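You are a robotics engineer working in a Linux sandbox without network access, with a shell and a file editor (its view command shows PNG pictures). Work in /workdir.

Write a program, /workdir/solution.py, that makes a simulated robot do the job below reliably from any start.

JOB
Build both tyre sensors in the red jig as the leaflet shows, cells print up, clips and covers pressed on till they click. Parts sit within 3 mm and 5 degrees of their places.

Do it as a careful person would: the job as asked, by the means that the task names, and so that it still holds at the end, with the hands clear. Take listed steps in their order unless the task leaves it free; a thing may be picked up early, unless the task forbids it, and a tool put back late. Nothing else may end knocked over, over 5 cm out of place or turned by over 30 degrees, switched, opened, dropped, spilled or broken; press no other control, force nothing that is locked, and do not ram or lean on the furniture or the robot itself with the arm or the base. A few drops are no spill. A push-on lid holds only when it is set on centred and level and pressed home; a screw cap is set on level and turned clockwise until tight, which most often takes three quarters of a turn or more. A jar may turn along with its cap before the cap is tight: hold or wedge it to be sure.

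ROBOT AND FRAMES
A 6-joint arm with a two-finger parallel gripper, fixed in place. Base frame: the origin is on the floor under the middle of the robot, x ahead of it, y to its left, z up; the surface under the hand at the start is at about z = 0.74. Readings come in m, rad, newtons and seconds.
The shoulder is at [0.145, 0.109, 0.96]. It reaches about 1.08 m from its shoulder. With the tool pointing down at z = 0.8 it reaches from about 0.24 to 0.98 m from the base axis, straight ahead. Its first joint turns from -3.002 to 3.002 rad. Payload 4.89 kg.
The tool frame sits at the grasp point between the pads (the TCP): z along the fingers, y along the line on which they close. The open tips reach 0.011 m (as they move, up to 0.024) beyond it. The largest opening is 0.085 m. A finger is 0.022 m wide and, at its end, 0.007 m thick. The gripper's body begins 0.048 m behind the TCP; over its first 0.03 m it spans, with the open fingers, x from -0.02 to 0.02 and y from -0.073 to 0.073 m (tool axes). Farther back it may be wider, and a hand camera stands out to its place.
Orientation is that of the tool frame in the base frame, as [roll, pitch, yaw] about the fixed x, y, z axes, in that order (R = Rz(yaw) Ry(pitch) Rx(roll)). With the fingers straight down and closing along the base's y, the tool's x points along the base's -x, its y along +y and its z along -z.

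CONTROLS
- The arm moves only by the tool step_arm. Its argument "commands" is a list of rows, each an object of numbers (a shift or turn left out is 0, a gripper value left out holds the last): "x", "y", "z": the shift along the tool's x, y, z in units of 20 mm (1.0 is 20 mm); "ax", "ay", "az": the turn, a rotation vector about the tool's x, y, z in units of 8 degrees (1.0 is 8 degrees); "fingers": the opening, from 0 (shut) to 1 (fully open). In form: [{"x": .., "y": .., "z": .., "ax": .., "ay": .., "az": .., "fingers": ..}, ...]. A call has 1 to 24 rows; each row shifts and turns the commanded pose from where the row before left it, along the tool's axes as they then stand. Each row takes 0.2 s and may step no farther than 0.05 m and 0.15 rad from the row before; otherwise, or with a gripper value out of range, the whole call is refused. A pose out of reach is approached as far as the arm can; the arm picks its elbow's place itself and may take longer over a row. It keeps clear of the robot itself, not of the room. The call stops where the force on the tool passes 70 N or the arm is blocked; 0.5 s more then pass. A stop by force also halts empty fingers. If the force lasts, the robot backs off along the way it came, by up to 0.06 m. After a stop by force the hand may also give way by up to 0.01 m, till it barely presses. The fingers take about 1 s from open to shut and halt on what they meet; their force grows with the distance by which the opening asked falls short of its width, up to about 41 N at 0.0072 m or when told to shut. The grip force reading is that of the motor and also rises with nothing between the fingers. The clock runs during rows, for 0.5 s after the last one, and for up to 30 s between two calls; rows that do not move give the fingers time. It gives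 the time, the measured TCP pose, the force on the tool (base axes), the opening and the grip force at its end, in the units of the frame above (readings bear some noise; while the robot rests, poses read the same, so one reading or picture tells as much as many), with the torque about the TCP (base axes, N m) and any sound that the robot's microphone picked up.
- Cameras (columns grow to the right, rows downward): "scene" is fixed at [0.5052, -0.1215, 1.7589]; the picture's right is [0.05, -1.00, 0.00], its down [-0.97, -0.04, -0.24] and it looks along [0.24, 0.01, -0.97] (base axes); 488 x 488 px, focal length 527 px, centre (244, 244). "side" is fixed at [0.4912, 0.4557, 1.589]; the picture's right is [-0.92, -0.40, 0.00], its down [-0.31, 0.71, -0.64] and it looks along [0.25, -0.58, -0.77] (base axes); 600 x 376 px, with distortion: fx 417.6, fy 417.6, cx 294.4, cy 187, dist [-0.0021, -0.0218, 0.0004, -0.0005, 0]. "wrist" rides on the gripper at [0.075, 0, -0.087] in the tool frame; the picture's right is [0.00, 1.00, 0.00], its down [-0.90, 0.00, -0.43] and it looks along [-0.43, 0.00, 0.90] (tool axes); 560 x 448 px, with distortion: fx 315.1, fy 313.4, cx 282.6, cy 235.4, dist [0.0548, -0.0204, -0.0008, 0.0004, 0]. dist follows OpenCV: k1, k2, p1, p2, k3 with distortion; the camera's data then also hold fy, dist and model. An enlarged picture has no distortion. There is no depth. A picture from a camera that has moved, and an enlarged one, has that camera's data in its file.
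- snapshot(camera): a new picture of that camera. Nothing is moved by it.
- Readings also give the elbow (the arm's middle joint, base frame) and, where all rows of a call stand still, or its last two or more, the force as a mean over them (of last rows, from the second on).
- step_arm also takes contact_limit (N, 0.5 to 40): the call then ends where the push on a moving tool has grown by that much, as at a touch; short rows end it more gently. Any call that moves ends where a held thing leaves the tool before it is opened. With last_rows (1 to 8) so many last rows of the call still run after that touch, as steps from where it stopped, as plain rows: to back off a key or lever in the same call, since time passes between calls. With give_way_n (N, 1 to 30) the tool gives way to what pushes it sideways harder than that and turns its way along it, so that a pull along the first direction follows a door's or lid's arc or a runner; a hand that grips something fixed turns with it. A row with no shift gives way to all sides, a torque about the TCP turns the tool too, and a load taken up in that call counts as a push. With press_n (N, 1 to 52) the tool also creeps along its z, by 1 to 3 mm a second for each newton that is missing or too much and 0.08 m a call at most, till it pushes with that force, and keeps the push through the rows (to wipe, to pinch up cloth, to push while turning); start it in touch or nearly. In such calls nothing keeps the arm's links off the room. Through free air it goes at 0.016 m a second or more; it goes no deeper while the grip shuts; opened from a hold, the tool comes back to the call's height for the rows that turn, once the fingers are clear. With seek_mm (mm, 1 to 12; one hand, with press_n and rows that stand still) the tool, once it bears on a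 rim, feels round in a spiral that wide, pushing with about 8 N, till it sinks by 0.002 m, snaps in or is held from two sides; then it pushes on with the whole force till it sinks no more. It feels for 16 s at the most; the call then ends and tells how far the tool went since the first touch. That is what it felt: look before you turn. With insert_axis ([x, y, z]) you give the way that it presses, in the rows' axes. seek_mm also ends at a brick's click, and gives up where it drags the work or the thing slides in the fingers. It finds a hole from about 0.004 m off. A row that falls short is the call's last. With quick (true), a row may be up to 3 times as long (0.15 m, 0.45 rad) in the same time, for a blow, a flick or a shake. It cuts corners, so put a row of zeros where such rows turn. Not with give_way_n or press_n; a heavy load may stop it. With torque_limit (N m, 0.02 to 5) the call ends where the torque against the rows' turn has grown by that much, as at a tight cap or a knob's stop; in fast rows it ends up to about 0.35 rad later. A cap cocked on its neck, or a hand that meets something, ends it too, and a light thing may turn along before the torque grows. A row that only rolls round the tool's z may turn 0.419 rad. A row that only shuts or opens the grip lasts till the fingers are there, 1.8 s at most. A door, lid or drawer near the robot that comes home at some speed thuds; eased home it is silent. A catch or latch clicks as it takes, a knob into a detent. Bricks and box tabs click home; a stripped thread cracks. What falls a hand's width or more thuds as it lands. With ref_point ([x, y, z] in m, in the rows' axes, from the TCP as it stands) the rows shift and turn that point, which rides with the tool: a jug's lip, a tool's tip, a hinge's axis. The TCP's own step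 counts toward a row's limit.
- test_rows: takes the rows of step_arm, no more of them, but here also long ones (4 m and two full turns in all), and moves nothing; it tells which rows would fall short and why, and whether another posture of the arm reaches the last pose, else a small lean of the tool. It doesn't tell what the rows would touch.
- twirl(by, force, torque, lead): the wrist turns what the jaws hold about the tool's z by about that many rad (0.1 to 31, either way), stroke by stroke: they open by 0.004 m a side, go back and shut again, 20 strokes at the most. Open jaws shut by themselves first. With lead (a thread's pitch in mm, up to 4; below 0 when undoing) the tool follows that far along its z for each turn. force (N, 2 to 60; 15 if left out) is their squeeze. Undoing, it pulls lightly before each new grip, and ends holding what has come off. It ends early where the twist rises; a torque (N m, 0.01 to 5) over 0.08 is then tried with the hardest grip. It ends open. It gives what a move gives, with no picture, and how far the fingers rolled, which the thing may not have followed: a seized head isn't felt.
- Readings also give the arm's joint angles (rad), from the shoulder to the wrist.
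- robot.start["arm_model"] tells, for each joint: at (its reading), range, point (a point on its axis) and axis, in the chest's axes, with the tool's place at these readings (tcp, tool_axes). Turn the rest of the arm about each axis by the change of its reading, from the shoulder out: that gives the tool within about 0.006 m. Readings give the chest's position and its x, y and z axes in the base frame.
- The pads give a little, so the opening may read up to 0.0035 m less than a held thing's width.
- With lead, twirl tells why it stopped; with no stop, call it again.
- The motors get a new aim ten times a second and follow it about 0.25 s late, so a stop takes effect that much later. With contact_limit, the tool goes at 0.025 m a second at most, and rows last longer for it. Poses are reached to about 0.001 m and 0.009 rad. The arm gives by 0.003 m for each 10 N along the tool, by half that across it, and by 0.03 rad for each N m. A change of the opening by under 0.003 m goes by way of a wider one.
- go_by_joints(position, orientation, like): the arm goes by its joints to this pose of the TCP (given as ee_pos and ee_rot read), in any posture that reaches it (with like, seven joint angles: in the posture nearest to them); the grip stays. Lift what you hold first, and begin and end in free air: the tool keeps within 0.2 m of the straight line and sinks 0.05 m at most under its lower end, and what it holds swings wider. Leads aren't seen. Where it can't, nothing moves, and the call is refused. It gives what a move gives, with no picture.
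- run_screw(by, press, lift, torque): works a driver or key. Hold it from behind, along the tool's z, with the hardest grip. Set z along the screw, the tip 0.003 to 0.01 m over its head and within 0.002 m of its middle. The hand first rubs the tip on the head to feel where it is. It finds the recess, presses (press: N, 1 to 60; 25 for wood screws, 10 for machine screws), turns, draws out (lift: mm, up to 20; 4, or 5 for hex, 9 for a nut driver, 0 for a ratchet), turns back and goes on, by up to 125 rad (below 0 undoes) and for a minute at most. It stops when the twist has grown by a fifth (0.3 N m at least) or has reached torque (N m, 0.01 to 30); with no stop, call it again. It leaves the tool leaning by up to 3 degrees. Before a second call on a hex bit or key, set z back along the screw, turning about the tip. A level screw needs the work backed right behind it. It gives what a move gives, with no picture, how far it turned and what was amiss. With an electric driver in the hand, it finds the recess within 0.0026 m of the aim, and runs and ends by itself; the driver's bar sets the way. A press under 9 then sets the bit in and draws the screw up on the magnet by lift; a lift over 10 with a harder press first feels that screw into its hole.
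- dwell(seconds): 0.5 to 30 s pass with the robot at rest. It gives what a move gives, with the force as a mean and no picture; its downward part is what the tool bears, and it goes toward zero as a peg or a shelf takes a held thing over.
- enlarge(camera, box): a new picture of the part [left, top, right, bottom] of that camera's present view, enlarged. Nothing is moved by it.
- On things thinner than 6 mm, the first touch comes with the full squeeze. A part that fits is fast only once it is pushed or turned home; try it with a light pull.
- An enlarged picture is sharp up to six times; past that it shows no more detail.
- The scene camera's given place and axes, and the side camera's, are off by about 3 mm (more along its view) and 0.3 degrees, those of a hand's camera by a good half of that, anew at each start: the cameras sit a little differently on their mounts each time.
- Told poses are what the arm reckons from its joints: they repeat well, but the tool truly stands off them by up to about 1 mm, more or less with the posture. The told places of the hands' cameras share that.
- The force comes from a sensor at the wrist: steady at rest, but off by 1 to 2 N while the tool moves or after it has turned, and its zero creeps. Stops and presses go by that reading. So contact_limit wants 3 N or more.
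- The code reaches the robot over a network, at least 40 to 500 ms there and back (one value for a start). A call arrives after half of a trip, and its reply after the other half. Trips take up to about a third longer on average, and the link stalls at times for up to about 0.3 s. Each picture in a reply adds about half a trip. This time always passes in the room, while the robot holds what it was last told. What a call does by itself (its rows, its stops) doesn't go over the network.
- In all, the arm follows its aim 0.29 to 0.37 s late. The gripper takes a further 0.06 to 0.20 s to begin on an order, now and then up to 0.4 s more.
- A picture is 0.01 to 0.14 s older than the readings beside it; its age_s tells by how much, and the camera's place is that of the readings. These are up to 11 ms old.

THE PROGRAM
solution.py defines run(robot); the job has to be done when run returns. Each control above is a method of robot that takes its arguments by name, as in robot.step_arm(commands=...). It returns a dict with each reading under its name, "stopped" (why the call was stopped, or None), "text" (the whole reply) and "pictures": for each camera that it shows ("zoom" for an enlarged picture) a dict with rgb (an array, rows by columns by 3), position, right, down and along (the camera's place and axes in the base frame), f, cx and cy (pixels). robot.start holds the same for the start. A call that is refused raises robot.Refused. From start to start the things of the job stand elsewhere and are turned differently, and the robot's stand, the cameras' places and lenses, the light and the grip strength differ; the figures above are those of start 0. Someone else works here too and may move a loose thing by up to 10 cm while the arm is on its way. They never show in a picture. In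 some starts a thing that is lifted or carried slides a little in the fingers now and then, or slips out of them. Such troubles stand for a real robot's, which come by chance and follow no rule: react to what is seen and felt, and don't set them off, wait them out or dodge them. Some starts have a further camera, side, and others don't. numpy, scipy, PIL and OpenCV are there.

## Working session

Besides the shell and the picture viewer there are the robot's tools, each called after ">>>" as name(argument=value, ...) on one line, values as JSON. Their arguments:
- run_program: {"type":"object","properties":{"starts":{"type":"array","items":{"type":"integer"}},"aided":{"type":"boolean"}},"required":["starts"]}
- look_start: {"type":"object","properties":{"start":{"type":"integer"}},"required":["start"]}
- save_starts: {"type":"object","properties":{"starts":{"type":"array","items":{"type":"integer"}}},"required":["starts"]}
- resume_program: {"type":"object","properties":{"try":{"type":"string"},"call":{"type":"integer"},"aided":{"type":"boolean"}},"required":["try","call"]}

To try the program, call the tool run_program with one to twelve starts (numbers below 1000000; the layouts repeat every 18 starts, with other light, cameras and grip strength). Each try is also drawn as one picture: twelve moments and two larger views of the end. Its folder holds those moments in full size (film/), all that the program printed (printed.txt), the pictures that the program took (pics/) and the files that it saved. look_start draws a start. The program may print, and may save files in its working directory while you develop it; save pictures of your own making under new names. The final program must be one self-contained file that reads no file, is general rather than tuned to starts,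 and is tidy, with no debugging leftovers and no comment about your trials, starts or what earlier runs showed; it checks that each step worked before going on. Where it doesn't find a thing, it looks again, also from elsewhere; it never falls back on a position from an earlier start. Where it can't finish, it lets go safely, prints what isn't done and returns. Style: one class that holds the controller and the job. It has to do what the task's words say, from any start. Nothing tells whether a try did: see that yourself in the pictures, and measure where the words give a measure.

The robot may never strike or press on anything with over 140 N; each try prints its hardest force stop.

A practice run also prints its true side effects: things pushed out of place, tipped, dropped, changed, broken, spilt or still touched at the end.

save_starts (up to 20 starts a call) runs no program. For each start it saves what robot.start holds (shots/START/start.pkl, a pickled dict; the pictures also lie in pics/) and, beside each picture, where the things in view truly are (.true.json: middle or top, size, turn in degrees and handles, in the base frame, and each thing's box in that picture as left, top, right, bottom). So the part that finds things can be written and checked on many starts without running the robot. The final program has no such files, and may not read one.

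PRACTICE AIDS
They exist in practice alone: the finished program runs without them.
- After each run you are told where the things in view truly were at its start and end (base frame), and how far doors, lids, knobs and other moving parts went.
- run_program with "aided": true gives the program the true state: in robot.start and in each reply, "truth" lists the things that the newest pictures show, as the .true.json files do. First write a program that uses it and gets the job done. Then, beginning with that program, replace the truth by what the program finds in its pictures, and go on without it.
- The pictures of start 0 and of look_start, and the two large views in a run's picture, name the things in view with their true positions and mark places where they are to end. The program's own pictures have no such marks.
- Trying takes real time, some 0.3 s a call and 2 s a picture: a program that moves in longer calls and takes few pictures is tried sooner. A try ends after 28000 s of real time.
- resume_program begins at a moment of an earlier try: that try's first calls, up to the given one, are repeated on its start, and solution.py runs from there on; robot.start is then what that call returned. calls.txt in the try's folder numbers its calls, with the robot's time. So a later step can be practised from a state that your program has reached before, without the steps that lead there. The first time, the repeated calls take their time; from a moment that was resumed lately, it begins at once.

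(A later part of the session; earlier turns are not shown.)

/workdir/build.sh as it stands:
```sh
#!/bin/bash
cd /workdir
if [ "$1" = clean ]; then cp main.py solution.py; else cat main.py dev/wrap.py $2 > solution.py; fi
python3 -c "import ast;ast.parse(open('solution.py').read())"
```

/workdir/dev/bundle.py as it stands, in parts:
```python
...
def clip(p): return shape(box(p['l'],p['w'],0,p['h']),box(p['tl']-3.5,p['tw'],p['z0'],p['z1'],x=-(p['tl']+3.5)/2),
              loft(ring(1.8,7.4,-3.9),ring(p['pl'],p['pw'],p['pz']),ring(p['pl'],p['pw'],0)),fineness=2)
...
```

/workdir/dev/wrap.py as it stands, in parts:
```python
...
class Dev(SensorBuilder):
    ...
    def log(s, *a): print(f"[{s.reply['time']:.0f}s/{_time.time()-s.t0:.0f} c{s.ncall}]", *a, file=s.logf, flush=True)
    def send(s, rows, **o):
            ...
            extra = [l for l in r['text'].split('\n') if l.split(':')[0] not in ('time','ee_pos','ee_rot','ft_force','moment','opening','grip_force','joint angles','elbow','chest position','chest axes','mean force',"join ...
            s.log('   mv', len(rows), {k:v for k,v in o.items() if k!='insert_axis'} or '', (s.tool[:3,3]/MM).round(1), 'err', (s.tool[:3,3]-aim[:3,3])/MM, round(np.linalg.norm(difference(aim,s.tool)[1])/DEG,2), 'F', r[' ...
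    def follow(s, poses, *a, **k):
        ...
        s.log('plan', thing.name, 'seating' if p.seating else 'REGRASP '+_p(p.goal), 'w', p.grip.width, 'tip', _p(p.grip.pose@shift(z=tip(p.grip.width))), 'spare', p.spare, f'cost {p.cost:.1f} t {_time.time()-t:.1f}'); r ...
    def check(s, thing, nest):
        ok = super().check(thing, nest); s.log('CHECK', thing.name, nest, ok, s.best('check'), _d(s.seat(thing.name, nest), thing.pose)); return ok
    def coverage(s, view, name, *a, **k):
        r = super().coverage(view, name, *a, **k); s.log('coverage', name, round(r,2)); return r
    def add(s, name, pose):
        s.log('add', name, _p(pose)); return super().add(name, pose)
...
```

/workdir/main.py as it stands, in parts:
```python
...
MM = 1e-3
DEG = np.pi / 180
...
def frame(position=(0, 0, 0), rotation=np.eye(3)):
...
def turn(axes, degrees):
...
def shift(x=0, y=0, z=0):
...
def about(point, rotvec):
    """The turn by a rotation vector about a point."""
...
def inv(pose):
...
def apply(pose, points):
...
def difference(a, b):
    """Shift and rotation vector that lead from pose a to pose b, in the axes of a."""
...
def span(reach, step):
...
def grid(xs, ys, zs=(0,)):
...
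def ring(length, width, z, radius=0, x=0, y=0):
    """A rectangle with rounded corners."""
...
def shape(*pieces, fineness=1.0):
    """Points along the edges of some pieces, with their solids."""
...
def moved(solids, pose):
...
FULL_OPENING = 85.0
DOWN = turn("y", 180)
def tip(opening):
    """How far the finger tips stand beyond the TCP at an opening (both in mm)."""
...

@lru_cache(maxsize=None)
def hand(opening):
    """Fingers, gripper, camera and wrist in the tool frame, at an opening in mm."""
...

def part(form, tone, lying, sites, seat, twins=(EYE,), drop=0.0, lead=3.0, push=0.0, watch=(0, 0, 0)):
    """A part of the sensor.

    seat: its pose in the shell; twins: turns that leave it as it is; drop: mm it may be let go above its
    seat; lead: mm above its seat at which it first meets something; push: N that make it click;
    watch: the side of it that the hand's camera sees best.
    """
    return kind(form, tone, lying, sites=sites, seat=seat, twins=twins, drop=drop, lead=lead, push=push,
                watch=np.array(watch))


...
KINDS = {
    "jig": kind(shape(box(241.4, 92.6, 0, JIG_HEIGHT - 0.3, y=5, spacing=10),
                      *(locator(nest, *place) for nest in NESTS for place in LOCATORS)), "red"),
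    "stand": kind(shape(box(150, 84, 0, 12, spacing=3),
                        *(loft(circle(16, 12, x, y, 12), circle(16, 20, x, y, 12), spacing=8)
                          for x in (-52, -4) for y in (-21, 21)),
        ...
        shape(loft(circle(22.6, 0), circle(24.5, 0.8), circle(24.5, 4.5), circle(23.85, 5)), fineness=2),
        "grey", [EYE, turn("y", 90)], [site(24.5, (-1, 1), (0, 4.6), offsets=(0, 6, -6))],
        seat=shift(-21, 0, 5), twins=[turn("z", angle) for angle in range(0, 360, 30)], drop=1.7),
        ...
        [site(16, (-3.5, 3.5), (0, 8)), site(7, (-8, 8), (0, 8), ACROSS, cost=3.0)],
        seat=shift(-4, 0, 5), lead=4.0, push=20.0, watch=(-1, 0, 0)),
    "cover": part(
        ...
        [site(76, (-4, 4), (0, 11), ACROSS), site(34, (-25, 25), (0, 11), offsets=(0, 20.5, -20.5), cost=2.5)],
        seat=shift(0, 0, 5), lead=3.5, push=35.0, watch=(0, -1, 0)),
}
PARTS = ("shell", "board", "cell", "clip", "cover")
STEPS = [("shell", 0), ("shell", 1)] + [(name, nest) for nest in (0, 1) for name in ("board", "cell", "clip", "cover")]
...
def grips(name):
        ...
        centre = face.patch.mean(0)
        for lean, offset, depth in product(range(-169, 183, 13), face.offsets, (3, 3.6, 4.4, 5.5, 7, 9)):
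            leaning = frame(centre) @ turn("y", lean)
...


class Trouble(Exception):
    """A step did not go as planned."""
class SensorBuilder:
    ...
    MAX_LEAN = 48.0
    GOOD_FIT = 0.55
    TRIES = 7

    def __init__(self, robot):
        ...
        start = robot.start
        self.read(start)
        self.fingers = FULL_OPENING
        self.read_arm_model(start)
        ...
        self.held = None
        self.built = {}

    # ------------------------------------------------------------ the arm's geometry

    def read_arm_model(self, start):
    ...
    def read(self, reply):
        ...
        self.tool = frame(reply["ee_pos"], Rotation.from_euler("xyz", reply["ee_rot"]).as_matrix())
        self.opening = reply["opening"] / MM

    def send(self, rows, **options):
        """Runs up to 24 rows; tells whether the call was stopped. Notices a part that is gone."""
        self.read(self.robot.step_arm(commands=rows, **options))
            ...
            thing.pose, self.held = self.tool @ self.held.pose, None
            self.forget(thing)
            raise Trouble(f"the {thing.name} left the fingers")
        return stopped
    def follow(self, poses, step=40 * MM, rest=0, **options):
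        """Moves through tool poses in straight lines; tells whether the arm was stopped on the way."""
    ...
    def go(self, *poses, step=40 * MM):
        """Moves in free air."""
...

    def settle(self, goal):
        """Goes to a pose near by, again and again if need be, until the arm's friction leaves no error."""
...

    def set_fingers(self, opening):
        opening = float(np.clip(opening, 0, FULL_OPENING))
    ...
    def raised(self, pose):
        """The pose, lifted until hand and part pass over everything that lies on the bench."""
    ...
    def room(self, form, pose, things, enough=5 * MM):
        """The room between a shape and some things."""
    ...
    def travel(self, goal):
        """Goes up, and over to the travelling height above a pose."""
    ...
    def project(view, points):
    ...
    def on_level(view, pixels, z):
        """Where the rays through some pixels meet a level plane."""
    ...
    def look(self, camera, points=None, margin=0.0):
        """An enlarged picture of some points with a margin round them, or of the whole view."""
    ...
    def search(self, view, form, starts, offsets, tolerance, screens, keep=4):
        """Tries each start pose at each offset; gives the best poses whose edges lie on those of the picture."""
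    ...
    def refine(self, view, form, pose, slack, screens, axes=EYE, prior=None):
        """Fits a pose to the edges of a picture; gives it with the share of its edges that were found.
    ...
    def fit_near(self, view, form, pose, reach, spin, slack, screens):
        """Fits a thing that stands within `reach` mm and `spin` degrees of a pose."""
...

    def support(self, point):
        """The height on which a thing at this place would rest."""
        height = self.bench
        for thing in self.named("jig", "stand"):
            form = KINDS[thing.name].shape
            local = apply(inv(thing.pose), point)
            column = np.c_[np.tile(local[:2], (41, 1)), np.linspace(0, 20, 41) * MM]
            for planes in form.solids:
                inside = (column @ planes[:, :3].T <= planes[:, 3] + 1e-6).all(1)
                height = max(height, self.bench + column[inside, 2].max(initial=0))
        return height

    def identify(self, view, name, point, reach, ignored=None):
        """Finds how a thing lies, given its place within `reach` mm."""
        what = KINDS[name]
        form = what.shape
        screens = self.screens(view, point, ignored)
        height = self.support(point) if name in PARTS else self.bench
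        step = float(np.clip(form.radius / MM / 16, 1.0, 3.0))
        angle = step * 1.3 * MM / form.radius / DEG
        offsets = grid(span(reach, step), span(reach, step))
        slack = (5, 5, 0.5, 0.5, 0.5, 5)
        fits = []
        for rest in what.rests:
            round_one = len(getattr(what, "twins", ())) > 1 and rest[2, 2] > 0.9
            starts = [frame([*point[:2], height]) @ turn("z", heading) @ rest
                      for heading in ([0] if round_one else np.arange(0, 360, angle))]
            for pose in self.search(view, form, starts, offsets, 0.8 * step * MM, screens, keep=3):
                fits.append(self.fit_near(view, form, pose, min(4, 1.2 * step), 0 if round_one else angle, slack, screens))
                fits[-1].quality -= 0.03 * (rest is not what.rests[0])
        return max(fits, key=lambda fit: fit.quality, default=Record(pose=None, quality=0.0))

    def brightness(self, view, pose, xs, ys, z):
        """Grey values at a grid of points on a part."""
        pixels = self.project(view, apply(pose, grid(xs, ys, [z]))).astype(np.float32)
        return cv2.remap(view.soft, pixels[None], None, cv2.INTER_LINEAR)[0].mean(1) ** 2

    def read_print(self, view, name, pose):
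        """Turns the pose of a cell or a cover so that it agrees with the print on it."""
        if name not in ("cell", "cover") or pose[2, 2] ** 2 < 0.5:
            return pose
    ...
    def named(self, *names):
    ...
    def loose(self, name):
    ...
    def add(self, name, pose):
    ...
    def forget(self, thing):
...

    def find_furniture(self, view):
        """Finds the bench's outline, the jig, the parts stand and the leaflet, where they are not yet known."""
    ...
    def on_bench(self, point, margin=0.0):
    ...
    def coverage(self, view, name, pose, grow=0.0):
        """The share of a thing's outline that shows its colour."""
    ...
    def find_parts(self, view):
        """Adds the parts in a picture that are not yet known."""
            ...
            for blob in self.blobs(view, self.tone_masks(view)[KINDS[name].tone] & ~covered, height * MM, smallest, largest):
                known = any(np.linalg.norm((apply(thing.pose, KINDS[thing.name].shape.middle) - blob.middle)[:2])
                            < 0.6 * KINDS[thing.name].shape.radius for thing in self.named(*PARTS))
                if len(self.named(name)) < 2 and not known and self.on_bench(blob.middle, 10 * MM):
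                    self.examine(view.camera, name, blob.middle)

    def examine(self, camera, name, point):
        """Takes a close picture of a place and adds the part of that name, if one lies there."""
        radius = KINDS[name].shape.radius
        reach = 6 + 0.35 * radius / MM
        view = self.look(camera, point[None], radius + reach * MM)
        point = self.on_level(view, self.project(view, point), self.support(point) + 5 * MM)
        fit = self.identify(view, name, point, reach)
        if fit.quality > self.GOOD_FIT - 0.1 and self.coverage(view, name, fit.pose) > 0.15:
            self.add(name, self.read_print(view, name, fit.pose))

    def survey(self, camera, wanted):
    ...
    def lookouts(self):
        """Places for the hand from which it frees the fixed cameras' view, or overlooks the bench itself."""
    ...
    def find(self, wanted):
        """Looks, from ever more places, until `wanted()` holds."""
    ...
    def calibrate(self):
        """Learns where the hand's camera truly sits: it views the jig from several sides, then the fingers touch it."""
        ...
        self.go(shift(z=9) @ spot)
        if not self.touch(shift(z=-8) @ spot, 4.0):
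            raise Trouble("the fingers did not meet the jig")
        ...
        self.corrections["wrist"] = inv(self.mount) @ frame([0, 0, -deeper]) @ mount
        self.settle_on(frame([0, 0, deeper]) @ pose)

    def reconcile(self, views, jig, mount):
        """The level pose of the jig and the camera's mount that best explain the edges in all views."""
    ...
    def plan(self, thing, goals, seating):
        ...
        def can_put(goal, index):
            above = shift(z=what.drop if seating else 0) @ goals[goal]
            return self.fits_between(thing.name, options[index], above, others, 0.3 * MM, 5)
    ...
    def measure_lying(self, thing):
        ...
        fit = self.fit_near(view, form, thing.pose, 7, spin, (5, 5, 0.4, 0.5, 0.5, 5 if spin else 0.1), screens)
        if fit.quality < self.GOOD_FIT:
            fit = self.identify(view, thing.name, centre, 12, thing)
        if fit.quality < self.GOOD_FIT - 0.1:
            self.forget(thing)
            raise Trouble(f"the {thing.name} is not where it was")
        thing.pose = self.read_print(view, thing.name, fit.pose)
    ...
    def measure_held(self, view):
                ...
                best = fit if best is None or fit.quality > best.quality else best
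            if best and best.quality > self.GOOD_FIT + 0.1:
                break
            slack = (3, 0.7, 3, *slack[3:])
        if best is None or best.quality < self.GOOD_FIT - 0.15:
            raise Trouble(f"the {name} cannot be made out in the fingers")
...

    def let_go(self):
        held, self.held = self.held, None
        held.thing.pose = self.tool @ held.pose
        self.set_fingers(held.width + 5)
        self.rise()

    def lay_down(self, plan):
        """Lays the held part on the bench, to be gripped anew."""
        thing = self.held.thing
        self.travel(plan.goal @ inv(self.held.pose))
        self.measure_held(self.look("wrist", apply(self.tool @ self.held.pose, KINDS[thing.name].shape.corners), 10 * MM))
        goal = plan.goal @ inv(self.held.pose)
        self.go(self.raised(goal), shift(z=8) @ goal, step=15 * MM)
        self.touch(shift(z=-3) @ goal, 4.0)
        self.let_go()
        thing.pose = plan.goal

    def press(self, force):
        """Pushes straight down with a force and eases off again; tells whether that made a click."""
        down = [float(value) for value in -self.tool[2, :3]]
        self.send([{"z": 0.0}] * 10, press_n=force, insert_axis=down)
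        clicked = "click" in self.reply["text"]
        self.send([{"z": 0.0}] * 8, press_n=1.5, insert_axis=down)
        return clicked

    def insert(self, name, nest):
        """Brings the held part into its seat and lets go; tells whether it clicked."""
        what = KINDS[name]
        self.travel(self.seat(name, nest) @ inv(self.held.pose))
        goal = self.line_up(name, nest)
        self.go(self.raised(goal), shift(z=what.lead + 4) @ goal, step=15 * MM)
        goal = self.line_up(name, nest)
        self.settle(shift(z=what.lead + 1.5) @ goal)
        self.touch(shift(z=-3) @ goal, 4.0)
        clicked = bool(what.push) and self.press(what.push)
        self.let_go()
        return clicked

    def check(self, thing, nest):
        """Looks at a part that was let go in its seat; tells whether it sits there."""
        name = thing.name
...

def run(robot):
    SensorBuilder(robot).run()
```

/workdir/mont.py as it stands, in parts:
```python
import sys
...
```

```bash
cd /workdir && cat > dev/ed.py <<'E'
s=open('/workdir/main.py').read()
def rep(a,b):
    global s
    assert s.count(a)>=1,a
    s=s.replace(a,b)
def between(a,b,new):
    global s
    i=s.index(a); j=s.index(b,i); s=s[:i]+new+s[j:]
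def save(): open('/workdir/main.py','w').write(s)
E
python3 - <<'E'
import sys; sys.path.insert(0,'dev')
from ed import *
rep("product(range(-169, 183, 13), face.offsets, (3, 3.6, 4.4, 5.5, 7, 9))","product([-5, 5, *range(-169, 183, 13)], face.offsets, (2.6, 3, 3.6, 4.4, 5.5, 7, 9))")
rep("offsets=(0, 6, -6))],","offsets=(0, 7, -7))],")
rep("push=20.0","clicks=True"); rep("push=35.0","clicks=True")
rep("push=0.0, watch","clicks=False, watch"); rep("push=push,","clicks=clicks,"); rep("push: N that make it click;","clicks: whether it snaps in;")
rep("    GOOD_FIT = 0.55\n    TRIES = 7\n","    FAIR_FIT, GOOD_FIT, SURE_FIT = 0.45, 0.6, 0.78\n    TRIES = 9\n")
rep("self.GOOD_FIT - 0.15","self.FAIR_FIT"); rep("self.GOOD_FIT - 0.1","self.FAIR_FIT"); rep("self.GOOD_FIT + 0.1","self.SURE_FIT")
rep("        self.read(start)\n","        self.clicks = 0\n        self.read(start)\n")
rep("        self.built = {}\n","        self.built = {}\n        self.lost = None\n        self.calibrated = False\n")
rep('''        self.opening = reply["opening"] / MM
''','''        self.opening = reply["opening"] / MM
        self.clicks += any(line.startswith("heard") and ("snap" in line or "click" in line)
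                           for line in reply["text"].splitlines())
''')
rep('''            self.forget(thing)
            raise Trouble(f"the {thing.name} left the fingers")''','''            self.lose(thing)
            raise Trouble(f"the {thing.name} left the fingers")''')
between("    def settle(self, goal):","    def set_fingers(",'''    def settle(self, goal, point):
        """Brings a point that rides with the tool as near to its goal as the arm's smallest steps allow."""
        for _ in range(4):
            if np.linalg.norm(difference(self.tool, goal)[1]) > 0.6 * DEG:
                self.go(shift(z=2) @ goal, goal)
            error = apply(goal, point) - apply(self.tool, point)
            if np.abs(error[:2]).max() < 0.38 * MM:
                break
            self.go(shift(z=2) @ frame(error) @ self.tool, frame(error) @ self.tool)

    def touch(self, goal, force=5.0, step=4 * MM):
        """Moves gently towards a pose; tells whether it met something."""
        return self.follow([goal], step, contact_limit=force)

    def sink(self, height):
        """Moves gently straight down, until the tool meets something or is at a height."""
        return self.touch(frame([0, 0, height - self.tool[2, 3]]) @ self.tool, 4.0, 2 * MM)

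    def press(self, force):
        """Pushes straight down with a force and eases off again."""
        down = [float(value) for value in -self.tool[2, :3]]
        for newtons, rows in ((force, 10), (1.5, 8)):
            self.send([{"z": 0.0}] * rows, press_n=newtons, insert_axis=down)

''')
rep('''        if not self.touch(shift(z=-8) @ spot, 4.0):''','''        if not self.sink(spot[2, 3] - 8 * MM):''')
rep('''        self.settle_on(frame([0, 0, deeper]) @ pose)
''','''        self.settle_on(frame([0, 0, deeper]) @ pose)
        self.calibrated = True
''')
between("    def support(self, point):","    def brightness(",'''    def support(self, point):
        """The height on which a thing at this place would rest."""
        heights = np.linspace(0, 30, 61) * MM
        column = np.c_[np.tile(point[:2], (len(heights), 1)), self.bench + heights]
        solids = [planes for thing in self.named("jig", "stand") + list(self.built.values())
                  for planes in moved(KINDS[thing.name].shape.screens, thing.pose)]
        filled = [heights[(column @ planes[:, :3].T <= planes[:, 3] + 0.35 * MM).all(1)].max(initial=0) for planes in solids]
        return self.bench + max(filled, default=0)

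    def identify(self, view, name, point, reach, ignored=None):
        """Finds how a thing lies, given its place within `reach` mm."""
        what = KINDS[name]
        form = what.shape
        screens = self.screens(view, point, ignored)
        height = self.support(point) if name in PARTS else self.bench
        step = float(np.clip(form.radius / MM / 16, 1.0, 3.0))
        angle = step * 1.3 * MM / form.radius / DEG
        offsets = grid(span(reach, step), span(reach, step))
        fits = []
        for rest in what.rests:
            round_one = name == "cell" and rest[2, 2] > 0.9
            starts = [frame([*point[:2], height]) @ turn("z", heading) @ rest
                      for heading in ([0] if round_one else np.arange(0, 360, angle))]
            for pose in self.search(view, form, starts, offsets, 0.8 * step * MM, screens, keep=3):
                fits.append(self.fit_near(view, form, pose, min(4, 1.2 * step), 0 if round_one else angle,
                                          (5, 5, 0.5, 0.5, 0.5, 5), screens))
                fits[-1].quality -= 0.03 * (rest is not what.rests[0])
        fits.sort(key=lambda fit: -fit.quality)
        if name in PARTS and view.camera == "wrist" and fits and fits[0].quality < self.SURE_FIT:
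            fits += [self.fit_askew(view, form, fit.pose, screens) for fit in fits[:4]]
        return max(fits, key=lambda fit: fit.quality, default=Record(pose=None, quality=0.0))

    def fit_askew(self, view, form, pose, screens):
        """Fits a part that may lie tilted or on top of something, given a level pose that looks like it."""
        best = Record(pose=pose, quality=0.0)
        for tilt, spin, rises, step in ((36, 12, (-8, 0, 8), 12), (8, 4, (-3, 0, 3), 4)):
            centre = apply(pose, form.middle)
            ray = (view.pose[:3, 3] - centre) / (view.pose[2, 3] - centre[2])
            starts = [frame(ray * rise * MM) @ about(centre, np.array(angles) * DEG) @ pose
                      for rise in rises for angles in product(span(tilt, step), span(tilt, step), span(spin, step))]
            starts = [start for start in starts if apply(start, form.corners)[:, 2].min() > self.bench - 5 * MM]
            offsets = grid(span(step / 3, step / 12), span(step / 3, step / 12))
            for found in self.search(view, form, starts, offsets, step / 10 * MM, screens) if starts else ():
                fit = self.refine(view, form, found, (5, 5, 5, 10, 10, 10), screens)
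                fit.quality -= 0.06
                best = max(best, fit, key=lambda one: one.quality)
            pose = best.pose
        return best

''')
rep('''    def find_furniture(self''','''    def lose(self, thing):
        """Forgets a part, but for the place near which it is likely to be."""
        self.forget(thing)
        self.built = {step: other for step, other in self.built.items() if other is not thing}
        self.lost = thing

    def all_found(self):
        return all(len(self.named(name)) == 2 for name in PARTS) and all(map(self.named, ("jig", "stand", "leaflet")))

    def find_furniture(self''')
rep('''                known = any(np.linalg.norm((apply(thing.pose, KINDS[thing.name].shape.middle) - blob.middle)[:2])
                            < 0.6 * KINDS[thing.name].shape.radius for thing in self.named(*PARTS))
                if len(self.named(name)) < 2 and not known and self.on_bench(blob.middle, 10 * MM):
                    self.examine(view.camera, name, blob.middle)

    def examine(self, camera, name, point):
        """Takes a close picture of a place and adds the part of that name, if one lies there."""
        radius = KINDS[name].shape.radius
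        reach = 6 + 0.35 * radius / MM
        view = self.look(camera, point[None], radius + reach * MM)
        point = self.on_level(view, self.project(view, point), self.support(point) + 5 * MM)
        fit = self.identify(view, name, point, reach)
        if fit.quality > self.FAIR_FIT and self.coverage(view, name, fit.pose) > 0.15:
            self.add(name, self.read_print(view, name, fit.pose))
''','''                alike = PARTS if KINDS[name].tone == "grey" else [name]
                if len(self.named(name)) < 2 and not self.taken(blob.middle, *alike) and self.on_bench(blob.middle, 10 * MM):
                    self.examine(view.camera, name, blob.middle, 6 + 0.35 * KINDS[name].shape.radius / MM)

    def taken(self, point, *names):
        """Whether a known thing of one of these names lies at a place."""
        return any(np.linalg.norm((middle_of(thing) - point)[:2]) < 0.6 * KINDS[thing.name].shape.radius
                   for thing in self.named(*names))

    def examine(self, camera, name, point, reach):
        """Takes a close picture of a place and adds the part of that name, if one lies within `reach` mm."""
        form = KINDS[name].shape
        view = self.look(camera, point[None], form.radius + reach * MM)
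        point = self.on_level(view, self.project(view, point), self.support(point) + 5 * MM)
        fit = self.identify(view, name, point, reach)
        if (fit.quality > self.FAIR_FIT and self.coverage(view, name, fit.pose) > 0.15
                and not self.taken(apply(fit.pose, form.middle), name)):
            self.add(name, self.read_print(view, name, fit.pose))

    def search_near(self, name, point):
        """Searches the surroundings of a place for a part, with the hand's camera."""
        count = len(self.named(name))
        spot = np.r_[point[:2], self.bench + 15 * MM]
        tools = np.array([frame(spot) @ turn("z", heading) @ turn("y", lean) @ shift(z=65) @ DOWN
                          for heading in range(0, 360, 45) for lean in (0, -20)])
        costs = self.posture_costs(tools)
        for index in [index for index in np.argsort(costs) if np.isfinite(costs[index])]:
            if self.room(hand(FULL_OPENING), tools[index], self.named("leaflet"), 0.02) > 0.01:
                self.set_fingers(FULL_OPENING)
                self.travel(tools[index])
                self.find_parts(self.look("wrist"))
                if len(self.named(name)) == count:
                    self.examine("wrist", name, spot, 30)
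                break
''')
rep('''@lru_cache(maxsize=None)
def grips(name):''','''def middle_of(thing):
    return apply(thing.pose, KINDS[thing.name].shape.middle)


@lru_cache(maxsize=None)
def grips(name):''')
rep("above = shift(z=what.drop if seating else 0) @ goals[goal]","above = shift(z=what.drop) @ goals[goal]")
rep('''        if fit.quality < self.GOOD_FIT:
            fit = self.identify(view, thing.name, centre, 12, thing)
        if fit.quality < self.FAIR_FIT:
            self.forget(thing)
''','''        if fit.quality < self.SURE_FIT:
            fit = max(fit, self.identify(view, thing.name, centre, 12, thing), key=lambda one: one.quality)
        if fit.quality < self.GOOD_FIT or self.coverage(view, thing.name, fit.pose) < 0.1:
            self.lose(thing)
''')
between("    def let_go(self):","\n\ndef run(robot):",'''    def let_go(self):
        held, self.held = self.held, None
        held.thing.pose = self.tool @ held.pose
        self.set_fingers(held.width + 5)
        self.rise()

    def lay_down(self, pose):
        """Lays the held part on the bench at a pose, to be gripped anew."""
        thing = self.held.thing
        self.travel(pose @ inv(self.held.pose))
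        self.measure_held(self.look("wrist", apply(self.tool @ self.held.pose, KINDS[thing.name].shape.corners), 10 * MM))
        goal = pose @ inv(self.held.pose)
        self.go(self.raised(goal), shift(z=10) @ goal, step=15 * MM)
        self.sink(goal[2, 3] - 5 * MM)
        self.let_go()
        thing.pose = pose

    def put_away(self):
        """Lays the held part down on a free place, as it hangs in the fingers."""
        thing = self.held.thing
        self.rise()
        thing.pose = self.tool @ self.held.pose
        way = self.free_spot(thing) - middle_of(thing)
        self.travel(frame(way * [1, 1, 0]) @ self.tool)
        self.sink(self.bench)
        self.let_go()
        self.lose(thing)

    def headroom(self, goal):
        """How far above a tool pose the fingers come to rest on the jig or its parts."""
        for height in np.arange(0, 8, 0.25):
            if self.room(hand(self.held.width), shift(z=height) @ goal, [self.jig, *self.built.values()], MM) > 0:
                return height * MM
        return np.inf

    def insert(self, name, nest):
        """Lowers the held part into its seat, and aims anew if it meets a rim; tells whether it clicked."""
        what = KINDS[name]
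        clicks = self.clicks
        self.travel(self.seat(name, nest) @ inv(self.held.pose))
        goal = self.line_up(name, nest)
        self.go(self.raised(goal), step=15 * MM)
        for _ in range(4):
            self.go(shift(z=what.lead + 4) @ goal, step=15 * MM)
            goal = self.line_up(name, nest)
            lowest = goal[2, 3] + self.headroom(goal)
            self.settle(shift(z=what.lead + 1.5) @ goal, apply(self.held.pose, [0, 0, 0]))
            self.sink(goal[2, 3] - 3 * MM)
            if what.clicks:
                self.press(15.0)
            if self.clicks > clicks or self.tool[2, 3] < lowest + 1.1 * MM:
                self.let_go()
                return self.clicks > clicks
        raise Trouble(f"the {name} does not go into its seat")

    def press_home(self, name, nest):
        """Presses a clip or a cover with the tips of the shut fingers; tells whether it clicked."""
        clicks = self.clicks
        top = self.seat(name, nest) @ frame([0, 0, KINDS[name].shape.high[2]]) @ DOWN @ shift(z=-tip(0))
        tools = np.array([top, top @ turn("z", 180)])
        top = tools[np.argmin(self.posture_costs(tools))]
        self.set_fingers(0)
        self.travel(top)
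        self.go(shift(z=8) @ top, step=15 * MM)
        self.sink(top[2, 3] - 3 * MM)
        for force in (25.0, 45.0):
            if self.clicks == clicks:
                self.press(force)
        self.rise()
        return self.clicks > clicks

    def sits(self, view, thing, nest):
        """Measures a part in a picture of its nest; tells whether it is in its seat."""
        form = KINDS[thing.name].shape
        seat = self.seat(thing.name, nest)
        spin = 0 if thing.name == "cell" else 4
        fit = self.fit_near(view, form, seat, 2.5, spin, (1, 1, 1, 3, 3, 3 if spin else 0.1),
                            self.screens(view, seat[:3, 3], thing))
        thing.pose = self.read_print(view, thing.name, fit.pose) if thing.name == "cell" else fit.pose
        way, rotvec = difference(seat, thing.pose)
        return (fit.quality > self.GOOD_FIT and np.linalg.norm(way[:2]) < 2.2 * MM and abs(way[2]) < 1.0 * MM
                and np.linalg.norm(rotvec[:2]) < 3 * DEG and abs(rotvec[2]) < 4.5 * DEG)

    def check(self, thing, nest):
        """Looks at a part that was let go in its seat, from a second side if in doubt; tells whether it sits."""
        shell = self.seat("shell", nest)
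        points = apply(shell, KINDS["shell"].shape.corners if thing.name == "shell" else ring(92, 50, 5))
        self.set_fingers(FULL_OPENING if thing.name == "cover" else 60)
        for second in (False, True):
            if second:
                tools = np.array([shell @ turn("z", heading) @ shift(z=45) @ DOWN for heading in (45, 135, 225, 315)])
                self.travel(tools[np.argmin(self.posture_costs(tools))])
            view = self.look("wrist", points, 4 * MM)
            thing.pose = self.seat(thing.name, nest)
            self.measure_jig(view, nest)
            if self.sits(view, thing, nest):
                return True
        return False

    # ------------------------------------------------------------ the job

    def place(self, name, nest):
        """One try at a step of the leaflet."""
        if not self.loose(name):
            raise Trouble(f"no {name} was found")
        seat = self.seat(name, nest)
        thing = min(self.loose(name), key=lambda other: self.room(KINDS[name].shape, other.pose, [self.jig], 1.0))
        plan = self.pick(thing, seat)
        if not plan.seating:
            self.lay_down(plan.goal)
            return
        clicked = self.insert(name, nest)
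        if KINDS[name].clicks and not clicked:
            clicked = self.press_home(name, nest)
        if not self.check(thing, nest):
            self.lose(thing)
            raise Trouble(f"the {name} does not sit right")
        thing.seated, thing.doubtful = True, KINDS[name].clicks and not clicked
        self.built[name, nest] = thing

    def take_stock(self):
        """Frees the hand, and finds anew everything that is loose."""
        if self.held:
            self.put_away()
        self.rise()
        self.things = [thing for thing in self.things if thing.seated or (thing is self.jig and self.calibrated)]
        self.jig = next(iter(self.named("jig")), None)
        self.find(self.all_found)
        if not self.jig:
            raise Trouble("the jig was not found")
        if not self.calibrated:
            self.calibrate()
        lost, self.lost = self.lost, None
        for point in [middle_of(lost), *(self.seat("shell", nest)[:3, 3] for nest in (0, 1))] if lost else ():
            if len(self.named(lost.name)) < 2:
                self.search_near(lost.name, point)

    def run(self):
        fresh = False
        for name, nest in STEPS:
            for _ in range(self.TRIES):
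                try:
                    if not fresh:
                        self.take_stock()
                        fresh = True
                    self.place(name, nest)
                except (Trouble, self.robot.Refused) as trouble:
                    print(f"{name} {nest + 1}: {trouble}")
                    fresh = False
                if (name, nest) in self.built:
                    break
            else:
                break
        self.finish()

    def finish(self):
        """Leaves the hand empty and clear of the work, and tells what is not done."""
        try:
            if self.held:
                self.put_away()
            self.travel(next(self.lookouts())[1])
        except (Trouble, self.robot.Refused) as trouble:
            print(f"While clearing the hand: {trouble}")
        undone = [f"{name} {nest + 1}" for name, nest in STEPS if (name, nest) not in self.built]
        undone += [f"the click of {name} {nest + 1}" for (name, nest), thing in self.built.items() if thing.doubtful]
        print("Not done: " + ", ".join(undone) if undone else "Both sensors are built.")
''')
save()
w=open('dev/wrap.py').read()
w=w.replace("""    def check(s, thing, nest):
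        ok = super().check(thing, nest); s.log('CHECK'""","""    def sits(s, view, thing, nest):
        ok = super().sits(view, thing, nest); s.log('CHECK'""")
w=w.replace("    def add(s, name","    def headroom(s, goal):\n        r = super().headroom(goal); s.log('headroom', r/MM); s.igoal = goal; return r\n    def let_go(s):\n        if getattr(s,'igoal',None) is not None: s.log('LETGO', s.held.thing.name, (apply(s.tool, s.held.pose[:3,3])-apply(s.igoal, s.held.pose[:3,3]))/MM); s.igoal=None\n        super().let_go()\n    def add(s, name")
w=w.replace("' | '.join(e[:110] for e in extra))","' | '.join('STOP' if 'as much as was asked' in e else e[:160] for e in extra))")
open('dev/wrap.py','w').write(w)
E
./build.sh dev; python3 -m pyflakes main.py 2>&1 | head
```

```text
python3.13: No module named pyflakes
```

>>> run_program(starts=[0,1,2,3])

```text
start 0: the program ran to its end; ended at 568 s after 379 calls; force stops 0; side effects: none; picture: runs/015_start0/film.png
truly, at the start (base frame, m): sensor shell middle [0.688, -0.09, 0.752], turned 179.0 degrees; radio board middle [0.875, -0.357, 0.764], turned -101.0 degrees; button cell middle [0.883, -0.31, 0.762], turned -101.0 degrees; sensor shell middle [0.883, 0.229, 0.752], turned 26.0 degrees; radio board middle [0.916, -0.365, 0.764], turned -101.0 degrees; button cell middle [0.925, -0.317, 0.762], turned -101.0 degrees; contact clip middle [0.767, -0.2, 0.742], turned -89.0 degrees; snap cover middle [0.826, 0.108, 0.746], turned 137.0 degrees; contact clip middle [0.671, -0.26, 0.742], turned 154.0 degrees; snap cover middle [0.643, 0.052, 0.746], turned 118.0 degrees
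truly, at the end (base frame, m): sensor shell middle [0.874, -0.044, 0.764], turned -90.0 degrees; radio board middle [0.875, -0.357, 0.764], turned -101.0 degrees; button cell middle [0.883, -0.31, 0.762], turned -101.0 degrees; sensor shell middle [0.874, -0.156, 0.764], turned -90.0 degrees; radio board middle [0.85, -0.061, 0.761], turned -90.0 degrees; button cell middle [0.851, -0.022, 0.759], turned 20.0 degrees; contact clip middle [0.85, -0.032, 0.76], turned -89.0 degrees; snap cover middle [0.85, -0.044, 0.763], turned -90.0 degrees; contact clip middle [0.671, -0.26, 0.742], turned 154.0 degrees; snap cover middle [0.643, 0.052, 0.746], turned 118.0 degrees
board 1: the board is not where it was
board 1: the board is not where it was
board 1: the board is not where it was
board 2: no way to grip the board
board 2: the board is not where it was
board 2: the board is not where it was
board 2: no way to grip the board
board 2: the board is not where it was
board 2: no way to grip the board
board 2: the board is not where it was
board 2: the board is not where it was
board 2: no way to grip the board
Not done: board 2, cell 2, clip 2, cover 2

start 1: the program ran to its end; ended at 411 s after 272 calls; force stops 0; side effects: none; picture: runs/015_start1/film.png
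truly, at the start (base frame, m): sensor shell middle [0.64, 0.146, 0.752], turned 64.0 degrees; radio board middle [0.731, -0.302, 0.764], turned -113.0 degrees; button cell middle [0.75, -0.258, 0.762], turned -113.0 degrees; sensor shell middle [0.773, 0.326, 0.752], turned 117.0 degrees; radio board middle [0.77, -0.318, 0.764], turned -113.0 degrees; button cell middle [0.788, -0.274, 0.762], turned -113.0 degrees; contact clip middle [0.864, -0.084, 0.742], turned -27.0 degrees; snap cover middle [0.748, 0.118, 0.746], turned -176.0 degrees; contact clip middle [0.935, -0.177, 0.742], turned -41.0 degrees; snap cover middle [0.659, -0.06, 0.746], turned -70.0 degrees
truly, at the end (base frame, m): sensor shell middle [0.824, 0.006, 0.764], turned -90.0 degrees; radio board middle [0.731, -0.302, 0.764], turned -113.0 degrees; button cell middle [0.75, -0.258, 0.762], turned -113.0 degrees; sensor shell middle [0.824, -0.107, 0.764], turned -90.0 degrees; radio board middle [0.77, -0.318, 0.764], turned -113.0 degrees; button cell middle [0.788, -0.274, 0.762], turned -113.0 degrees; contact clip middle [0.864, -0.084, 0.742], turned -27.0 degrees; snap cover middle [0.748, 0.118, 0.746], turned -176.0 degrees; contact clip middle [0.935, -0.177, 0.742], turned -41.0 degrees; snap cover middle [0.659, -0.06, 0.746], turned -70.0 degrees
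board 1: the board is not where it was
board 1: the board is not where it was
board 1: the board is not where it was
board 1: the board is not where it was
board 1: the board is not where it was
board 1: the board is not where it was
board 1: the board is not where it was
board 1: the board is not where it was
board 1: the board is not where it was
Not done: board 1, cell 1, clip 1, cover 1, board 2, cell 2, clip 2, cover 2

start 2: the program ran to its end; ended at 624 s after 304 calls; force stops 0; side effects: none; picture: runs/015_start2/film.png
truly, at the start (base frame, m): sensor shell middle [0.672, -0.031, 0.752], turned 67.0 degrees; radio board middle [0.84, -0.263, 0.764], turned -64.0 degrees; button cell middle [0.819, -0.22, 0.762], turned -64.0 degrees; sensor shell middle [0.725, 0.138, 0.752], turned 126.0 degrees; radio board middle [0.878, -0.245, 0.764], turned -64.0 degrees; button cell middle [0.857, -0.202, 0.762], turned -64.0 degrees; contact clip middle [0.983, -0.228, 0.742], turned -37.0 degrees; snap cover middle [0.787, 0.378, 0.746], turned 88.0 degrees; contact clip middle [0.776, -0.134, 0.742], turned -72.0 degrees; snap cover middle [0.875, 0.205, 0.746], turned -3.0 degrees
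truly, at the end (base frame, m): sensor shell middle [0.874, -0.057, 0.764], turned -90.0 degrees; radio board middle [0.84, -0.263, 0.764], turned -64.0 degrees; button cell middle [0.819, -0.22, 0.762], turned -64.0 degrees; sensor shell middle [0.874, 0.056, 0.764], turned -90.0 degrees; radio board middle [0.878, -0.245, 0.764], turned -64.0 degrees; button cell middle [0.857, -0.202, 0.762], turned -64.0 degrees; contact clip middle [0.983, -0.228, 0.742], turned -37.0 degrees; snap cover middle [0.787, 0.378, 0.746], turned 88.0 degrees; contact clip middle [0.776, -0.134, 0.742], turned -72.0 degrees; snap cover middle [0.875, 0.205, 0.746], turned -3.0 degrees
shell 2: the shell does not sit right
board 1: the board is not where it was
board 1: the board is not where it was
board 1: out of sight
board 1: the board is not where it was
board 1: the board is not where it was
board 1: the board is not where it was
board 1: the board is not where it was
board 1: the board is not where it was
board 1: out of sight
Not done: board 1, cell 1, clip 1, cover 1, board 2, cell 2, clip 2, cover 2

start 3: the program ran to its end; ended at 492 s after 303 calls; force stops 0; side effects: none; picture: runs/015_start3/film.png
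truly, at the start (base frame, m): sensor shell middle [0.71, 0.213, 0.752], turned 9.0 degrees; radio board middle [0.752, -0.361, 0.764], turned -119.0 degrees; button cell middle [0.775, -0.319, 0.762], turned -119.0 degrees; sensor shell middle [0.534, -0.135, 0.752], turned 138.0 degrees; radio board middle [0.789, -0.381, 0.764], turned -119.0 degrees; button cell middle [0.812, -0.339, 0.762], turned -119.0 degrees; contact clip middle [0.787, -0.212, 0.742], turned -53.0 degrees; snap cover middle [0.706, 0.095, 0.746], turned 7.0 degrees; contact clip middle [0.503, -0.4, 0.742], turned -27.0 degrees; snap cover middle [0.574, 0.132, 0.746], turned -8.0 degrees
truly, at the end (base frame, m): sensor shell middle [0.724, -0.206, 0.764], turned -90.0 degrees; radio board middle [0.752, -0.361, 0.764], turned -119.0 degrees; button cell middle [0.775, -0.319, 0.762], turned -119.0 degrees; sensor shell middle [0.724, -0.094, 0.764], turned -90.0 degrees; radio board middle [0.789, -0.381, 0.764], turned -119.0 degrees; button cell middle [0.812, -0.339, 0.762], turned -119.0 degrees; contact clip middle [0.787, -0.212, 0.742], turned -53.0 degrees; snap cover middle [0.706, 0.095, 0.746], turned 7.0 degrees; contact clip middle [0.503, -0.4, 0.742], turned -27.0 degrees; snap cover middle [0.574, 0.132, 0.746], turned -8.0 degrees
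board 1: the board is not where it was
board 1: the board is not where it was
board 1: the board is not where it was
board 1: the board is not where it was
board 1: the board is not where it was
board 1: the board is not where it was
board 1: the board is not where it was
board 1: the board is not where it was
board 1: the board is not where it was
Not done: board 1, cell 1, clip 1, cover 1, board 2, cell 2, clip 2, cover 2
```

```bash
cd /workdir; grep -h -E "lying|coverage board" runs/015_start1/log.txt | cut -c1-150 | sed -n 1,12p; grep -E "CHECK|LETGO|TROUBLE|headroom|lying|held" runs/015_start2/log.txt | cut -c1-170 | head -34; grep -E "TROUBLE|plan board" runs/015_start0/log.txt | cut -c1-150 | head -20
```

```text
[0s/34 c10] coverage board 0.43
[0s/39 c11] coverage board 0.4
[78s/139 c56] lying shell v44 q[0.83] [662.  135.7 739.3][ 0.  -0.  63.9] moved [ 1.2   0.8  -0.12][-0.04 -0.    0.09]
[119s/190 c79] lying shell None [794.4 336.8 739.3][  0.1  -0.  117.1] moved [ 1.8  -1.49 -0.1 ][-0.01  0.03  0.01]
[158s/233 c98] coverage board 0.04
[158s/233 c98] lying board v52 q[0.92] [ 731.8 -299.8  759.5][  -0.1    0.1 -113.4] moved [0. 0. 0.][0. 0. 0.]
[158s/273 c108] coverage board 0.29
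[185s/296 c122] coverage board 0.43
[195s/304 c125] coverage board 0.02
[195s/304 c125] lying board v75 q[0.95] [ 770.1 -316.1  759.4][  -0.1    0.1 -113.5] moved [0. 0. 0.][0. 0. 0.]
[195s/324 c133] coverage board 0.25
[195s/350 c139] coverage board 0.28
[81s/112 c31] lying shell None [744.5 152.8 739.2][ -0.1  -0.  125.8] moved [-0.38  0.36  0.06][-0.01  0.01 -0.03]
[102s/133 c38] held shell v20 q[0.79, 0.79, 0.79] moved [-0.56 -0.25 -0.25][-0.32 -0.08 -0.31]
[107s/140 c41] held shell v21 q[0.77, 0.76, 0.76, 0.76] moved [-0.03  0.06 -0.14][-0.   -0.07 -0.01]
[107s/140 c41] headroom 0.0
[114s/148 c44] LETGO shell [ 0.21  0.42 -0.89]
[120s/154 c48] CHECK shell 0 True v22 q[0.77] [-0.1  -0.42  0.01][-0.48 -0.27  0.12]
[127s/161 c51] lying shell v23 q[0.78] [694.2 -39.5 739.2][-0.   0.  67.3] moved [ 0.18 -0.5   0.03][-0.04  0.01  0.06]
[145s/181 c58] held shell v24 q[0.57, 0.54, 0.53, 0.42] moved [ 0.19  0.17 -7.06][10.09  0.15 -0.44]
[150s/188 c61] held shell v25 q[0.63, 0.63, 0.61, 0.6] moved [ 0.03 -0.45 -0.24][-0.26 -0.26 -0.07]
[150s/188 c61] headroom 0.0
[163s/201 c67] LETGO shell [ 0.1  -0.46  0.66]
[168s/206 c71] CHECK shell 1 False v26 q[0.35] [-0.12  0.8   0.32][ 0.   -0.22  0.66]
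[175s/211 c73] CHECK shell 1 False v27 q[0.46] [0.22 2.25 0.18][ 1.08 -0.14  0.22]
[175s/211 c73] TROUBLE the shell does not sit right
[229s/304 c101] lying shell None [852.8 -55.6 753. ][  7.   -0.3 -89.7] moved [-0.37  0.83  1.79][ 6.95 -0.27  0.15]
[249s/322 c108] held shell v52 q[0.78, 0.78, 0.78] moved [-0.31  0.21  0.04][-0.69 -0.04  0.41]
[253s/329 c111] held shell v53 q[0.78, 0.78, 0.78] moved [-0.03  0.05 -0.1 ][ 0.04 -0.02  0.01]
[253s/329 c111] headroom 0.0
[257s/333 c112] LETGO shell [ 0.19 -0.26 -0.62]
[262s/338 c116] CHECK shell 1 True v54 q[0.78] [ 0.46 -0.41 -0.08][-0.32 -0.22  0.13]
[270s/346 c119] lying board v55 q[0.99] [ 877.2 -245.2  759.2][  0.    0.  -64.7] moved [0. 0. 0.][0. 0. 0.]
[270s/346 c119] TROUBLE the board is not where it was
[320s/421 c146] lying board v78 q[0.96] [ 877.2 -245.2  759.2][  0.1   0.  -64.7] moved [0. 0. 0.][0. 0. 0.]
[320s/421 c146] TROUBLE the board is not where it was
[391s/534 c184] lying board v112 q[0.98] [ 877.2 -245.2  759.2][  0.1   0.  -64.7] moved [0. 0. 0.][0. 0. 0.]
[391s/534 c184] TROUBLE the board is not where it was
[443s/615 c211] lying board v135 q[0.96] [ 877.2 -245.2  759.2][  0.    0.  -64.6] moved [0. 0. 0.][0. 0. 0.]
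[443s/615 c211] TROUBLE the board is not where it was
[495s/690 c238] lying board v158 q[0.98] [ 877.2 -245.2  759.2][  0.    0.  -64.7] moved [0. 0. 0.][0. 0. 0.]
[495s/690 c238] TROUBLE the board is not where it was
[547s/765 c265] lying board v181 q[0.98] [ 877.2 -245.2  759.2][  0.1   0.  -64.5] moved [0. 0. 0.][0. 0. 0.]
[547s/765 c265] TROUBLE the board is not where it was
[599s/838 c292] lying board v204 q[0.98] [ 877.2 -245.2  759.2][  0.    0.  -64.7] moved [0. 0. 0.][0. 0. 0.]
[599s/838 c292] TROUBLE the board is not where it was
[126s/177 c68] plan board seating w 14 tip [-1.  0.  3.][180.   0. 180.] spare 9 cost -6.2 t 1.6
[133s/184 c71] TROUBLE the board is not where it was
[159s/246 c96] plan board seating w 14 tip [-1.  0.  3.][180.   0. 180.] spare 9 cost -6.2 t 1.3
[172s/252 c99] TROUBLE the board is not where it was
[199s/318 c125] plan board seating w 14 tip [-1.  0.  3.][180.   0. 180.] spare 9 cost -6.2 t 1.0
[212s/326 c128] TROUBLE the board is not where it was
[237s/386 c152] plan board seating w 14 tip [-1.   0.1  4.7][180.   5. -90.] spare 9 cost -3.4 t 1.2
[248s/394 c155] plan board seating w 14 tip [-1.   0.1  4.7][180.   5. -90.] spare 9 cost -3.4 t 1.2
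[380s/566 c236] TROUBLE no way to grip the board
[397s/604 c254] plan board seating w 14 tip [-1.  0.  3.][180.   0. 180.] spare 9 cost -6.2 t 1.4
[408s/613 c257] TROUBLE the board is not where it was
[426s/653 c277] plan board seating w 14 tip [-1.  0.  3.][180.   0. 180.] spare 9 cost -6.2 t 1.6
[437s/661 c280] TROUBLE the board is not where it was
[455s/696 c298] TROUBLE no way to grip the board
[455s/720 c305] plan board seating w 14 tip [-1.  0.  3.][180.   0. 180.] spare 9 cost -6.2 t 1.0
[475s/728 c308] TROUBLE the board is not where it was
[493s/763 c326] TROUBLE no way to grip the board
[493s/789 c333] plan board seating w 14 tip [-1.  0.  3.][180.   0. 180.] spare 9 cost -6.2 t 1.3
[515s/796 c336] TROUBLE the board is not where it was
[531s/832 c355] plan board seating w 14 tip [-1.  0.  3.][180.   0. 180.] spare 9 cost -6.2 t 1.3
```

```bash
cd /workdir && sed -n '/PLACE shell 1/,/TROUBLE/p' runs/015_start2/log.txt | cut -c1-200 | head -40 | tail -32; python3 mont.py /tmp/m.jpg 3 0.7 runs/015_start2/v/0{23,24,25,26,27,55}.jpg;  grep -n "add \|PLACE\|TROUB" runs/015_start0/log.txt | sed -n '/PLACE cover 0/,+32p' | cut -c1-120 | head -20
```

```text
[133s/166 c53]    mv 5  [667.1 -28.6 784.7] err [ 0.08 -0.52  0.05] 0.29 F [0.8, -1.4, 1.0] op 24.0 
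[135s/168 c54]    mv 5 {'contact_limit': 5.0} [667.1 -27.8 769. ] err [0.08 0.28 0.35] 0.29 F [0.0, 0.1, -0.5] op 24.0 
[135s/168 c54]    touch False above target [0.08 0.28 0.35]
[137s/169 c55]    mv 2  [666.2 -27.8 769.3] err [-0.9  0.   0.3] 0.49 F [0.3, -0.1, -0.7] op 14.7 
[139s/171 c56]    mv 5  [666.6 -27.9 820.7] err [ 0.4  -0.1  -0.63] 0.0 F [0.8, 0.8, -1.1] op 14.7 
[145s/178 c57]    mv 24  [881.  -55.1 822. ] err [0.69 0.63 0.67] 0.27 F [1.1, -4.2, 0.3] op 14.7 
[145s/181 c58] held shell v24 q[0.57, 0.54, 0.53, 0.42] moved [ 0.19  0.17 -7.06][10.09  0.15 -0.44]
[145s/181 c58] jig v24 q[0.83] moved [-0.18  0.15  0.18][-0.   -0.    0.03]
[148s/183 c59]    mv 3  [886.1 -56.  822.1] err [-0.23 -1.01 -0.43] 0.34 F [0.8, -4.5, 0.6] op 14.7 
[150s/185 c60]    mv 4  [886.4 -55.1 790.9] err [ 0.07 -0.11  0.34] 0.34 F [1.4, -5.1, 1.0] op 14.7 
[150s/188 c61] held shell v25 q[0.63, 0.63, 0.61, 0.6] moved [ 0.03 -0.45 -0.24][-0.26 -0.26 -0.07]
[150s/188 c61] jig v25 q[0.75] moved [ 0.09 -0.34  0.07][ 0.   -0.   -0.08]
[150s/188 c61] headroom 0.0
[154s/191 c62]    mv 3  [886.3 -55.6 787.6] err [ 0.01 -0.39 -0.94] 0.31 F [1.1, -5.0, 0.1] op 14.7 
[156s/193 c63]    mv 3  [886.3 -54.7 788.8] err [0.04 0.44 0.23] 0.06 F [1.2, -5.3, -0.1] op 14.7 
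[157s/194 c64]    mv 3  [886.4 -55.7 788.4] err [ 0.1  -0.56 -0.14] 0.0 F [1.0, -5.2, -0.2] op 14.7 
[159s/197 c65]    mv 3  [886.3 -54.7 788.5] err [ 0.    0.44 -0.04] 0.0 F [1.3, -5.0, 0.0] op 14.7 
[161s/198 c66]    mv 3  [886.1 -55.5 788.4] err [-0.2  -0.36 -0.14] 0.0 F [1.5, -4.3, 0.0] op 14.7 
[163s/201 c67]    mv 5 {'contact_limit': 4.0} [886.4 -55.6 783.7] err [ 0.3  -0.1   3.66] 0.0 F [0.0, -0.3, 0.2] op 14.7 STOP
[163s/201 c67]    touch True above target [ 0.3  -0.1   3.66]
[163s/201 c67] LETGO shell [ 0.1  -0.46  0.66]
[164s/202 c68]    mv 2  [886.4 -55.6 783.7] err [0. 0. 0.] 0.52 F [0.0, -0.6, 0.4] op 19.8 
[166s/202 c69]    mv 3  [885.6 -55.5 816.9] err [-0.8   0.1  -0.42] 0.06 F [-0.5, -0.3, -0.4] op 19.8 
[168s/204 c70]    mv 2  [885.7 -55.5 817. ] err [0.1 0.  0.1] 0.06 F [-0.1, -0.6, -0.7] op 60.2 
[168s/206 c71] jig v26 q[0.85] moved [-0.1   0.06  0.08][-0.   -0.    0.01]
[168s/206 c71] CHECK shell 1 False v26 q[0.35] [-0.12  0.8   0.32][ 0.   -0.22  0.66]
[175s/209 c72]    mv 21  [849.9 -55.9 809.7] err [ 0.14 -0.38 -0.71] 0.52 F [-0.5, 3.5, -0.4] op 60.2 
[175s/211 c73] jig v27 q[0.84] moved [ 0.21  0.17 -0.08][-0.   -0.   -0.01]
[175s/211 c73] CHECK shell 1 False v27 q[0.46] [0.22 2.25 0.18][ 1.08 -0.14  0.22]
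[175s/211 c73] TROUBLE the shell does not sit right
[212s/287 c98] === PLACE shell 1
[212s/288 c98] plan shell seating w 15 tip [ 0.  26.5  6.3][180.   0. -90.] spare 9 cost -6.1 t 1.5
327:[346s/513 c217] === PLACE cover 0
357:[380s/563 c236] === PLACE board 1
358:[380s/566 c236] TROUBLE no way to grip the board
360:[380s/571 c238] add stand [ 895.  -362.2  739.7][  -0.3    0.1 -100.4]
361:[380s/571 c238] add leaflet [1009.5 -100.9  739.8][0. 0. 3.]
364:[380s/575 c239] add cover [643.9  51.6 739.8][ -0.1  -0.  117.8]
367:[380s/580 c241] add board [ 875.2 -354.9  759.8][  -0.     0.  -100.6]
370:[380s/584 c242] add cell [ 883.9 -307.8  759.8][0.1 0.1 0.1]
374:[397s/603 c254] add clip [ 665.9 -255.4  743.8][  0.  -25.  153.6]
375:[397s/603 c254] === PLACE board 1
381:[408s/613 c257] TROUBLE the board is not where it was
382:[408s/614 c258] add leaflet [1008.7  -83.   739.8][0. 0. 3.]
385:[408s/620 c259] add clip [ 665.9 -255.3  743.8][  0.  -25.  153.6]
388:[408s/626 c260] add cover [ 499.5 -134.1  756.7][ -90.   -0. -121.]
391:[408s/630 c261] add cell [644.6  51.  752.1][ 178.4   90.  -156.1]
396:[426s/648 c275] add stand [ 895.  -362.4  739.6][  -0.4    0.2 -100.4]
399:[426s/652 c277] add board [ 875.2 -354.9  759.8][  -0.     0.  -100.7]
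400:[426s/652 c277] === PLACE board 1
406:[437s/661 c280] TROUBLE the board is not where it was
407:[437s/662 c281] add leaflet [1008.8  -85.1  739.8][0. 0. 3.]
```

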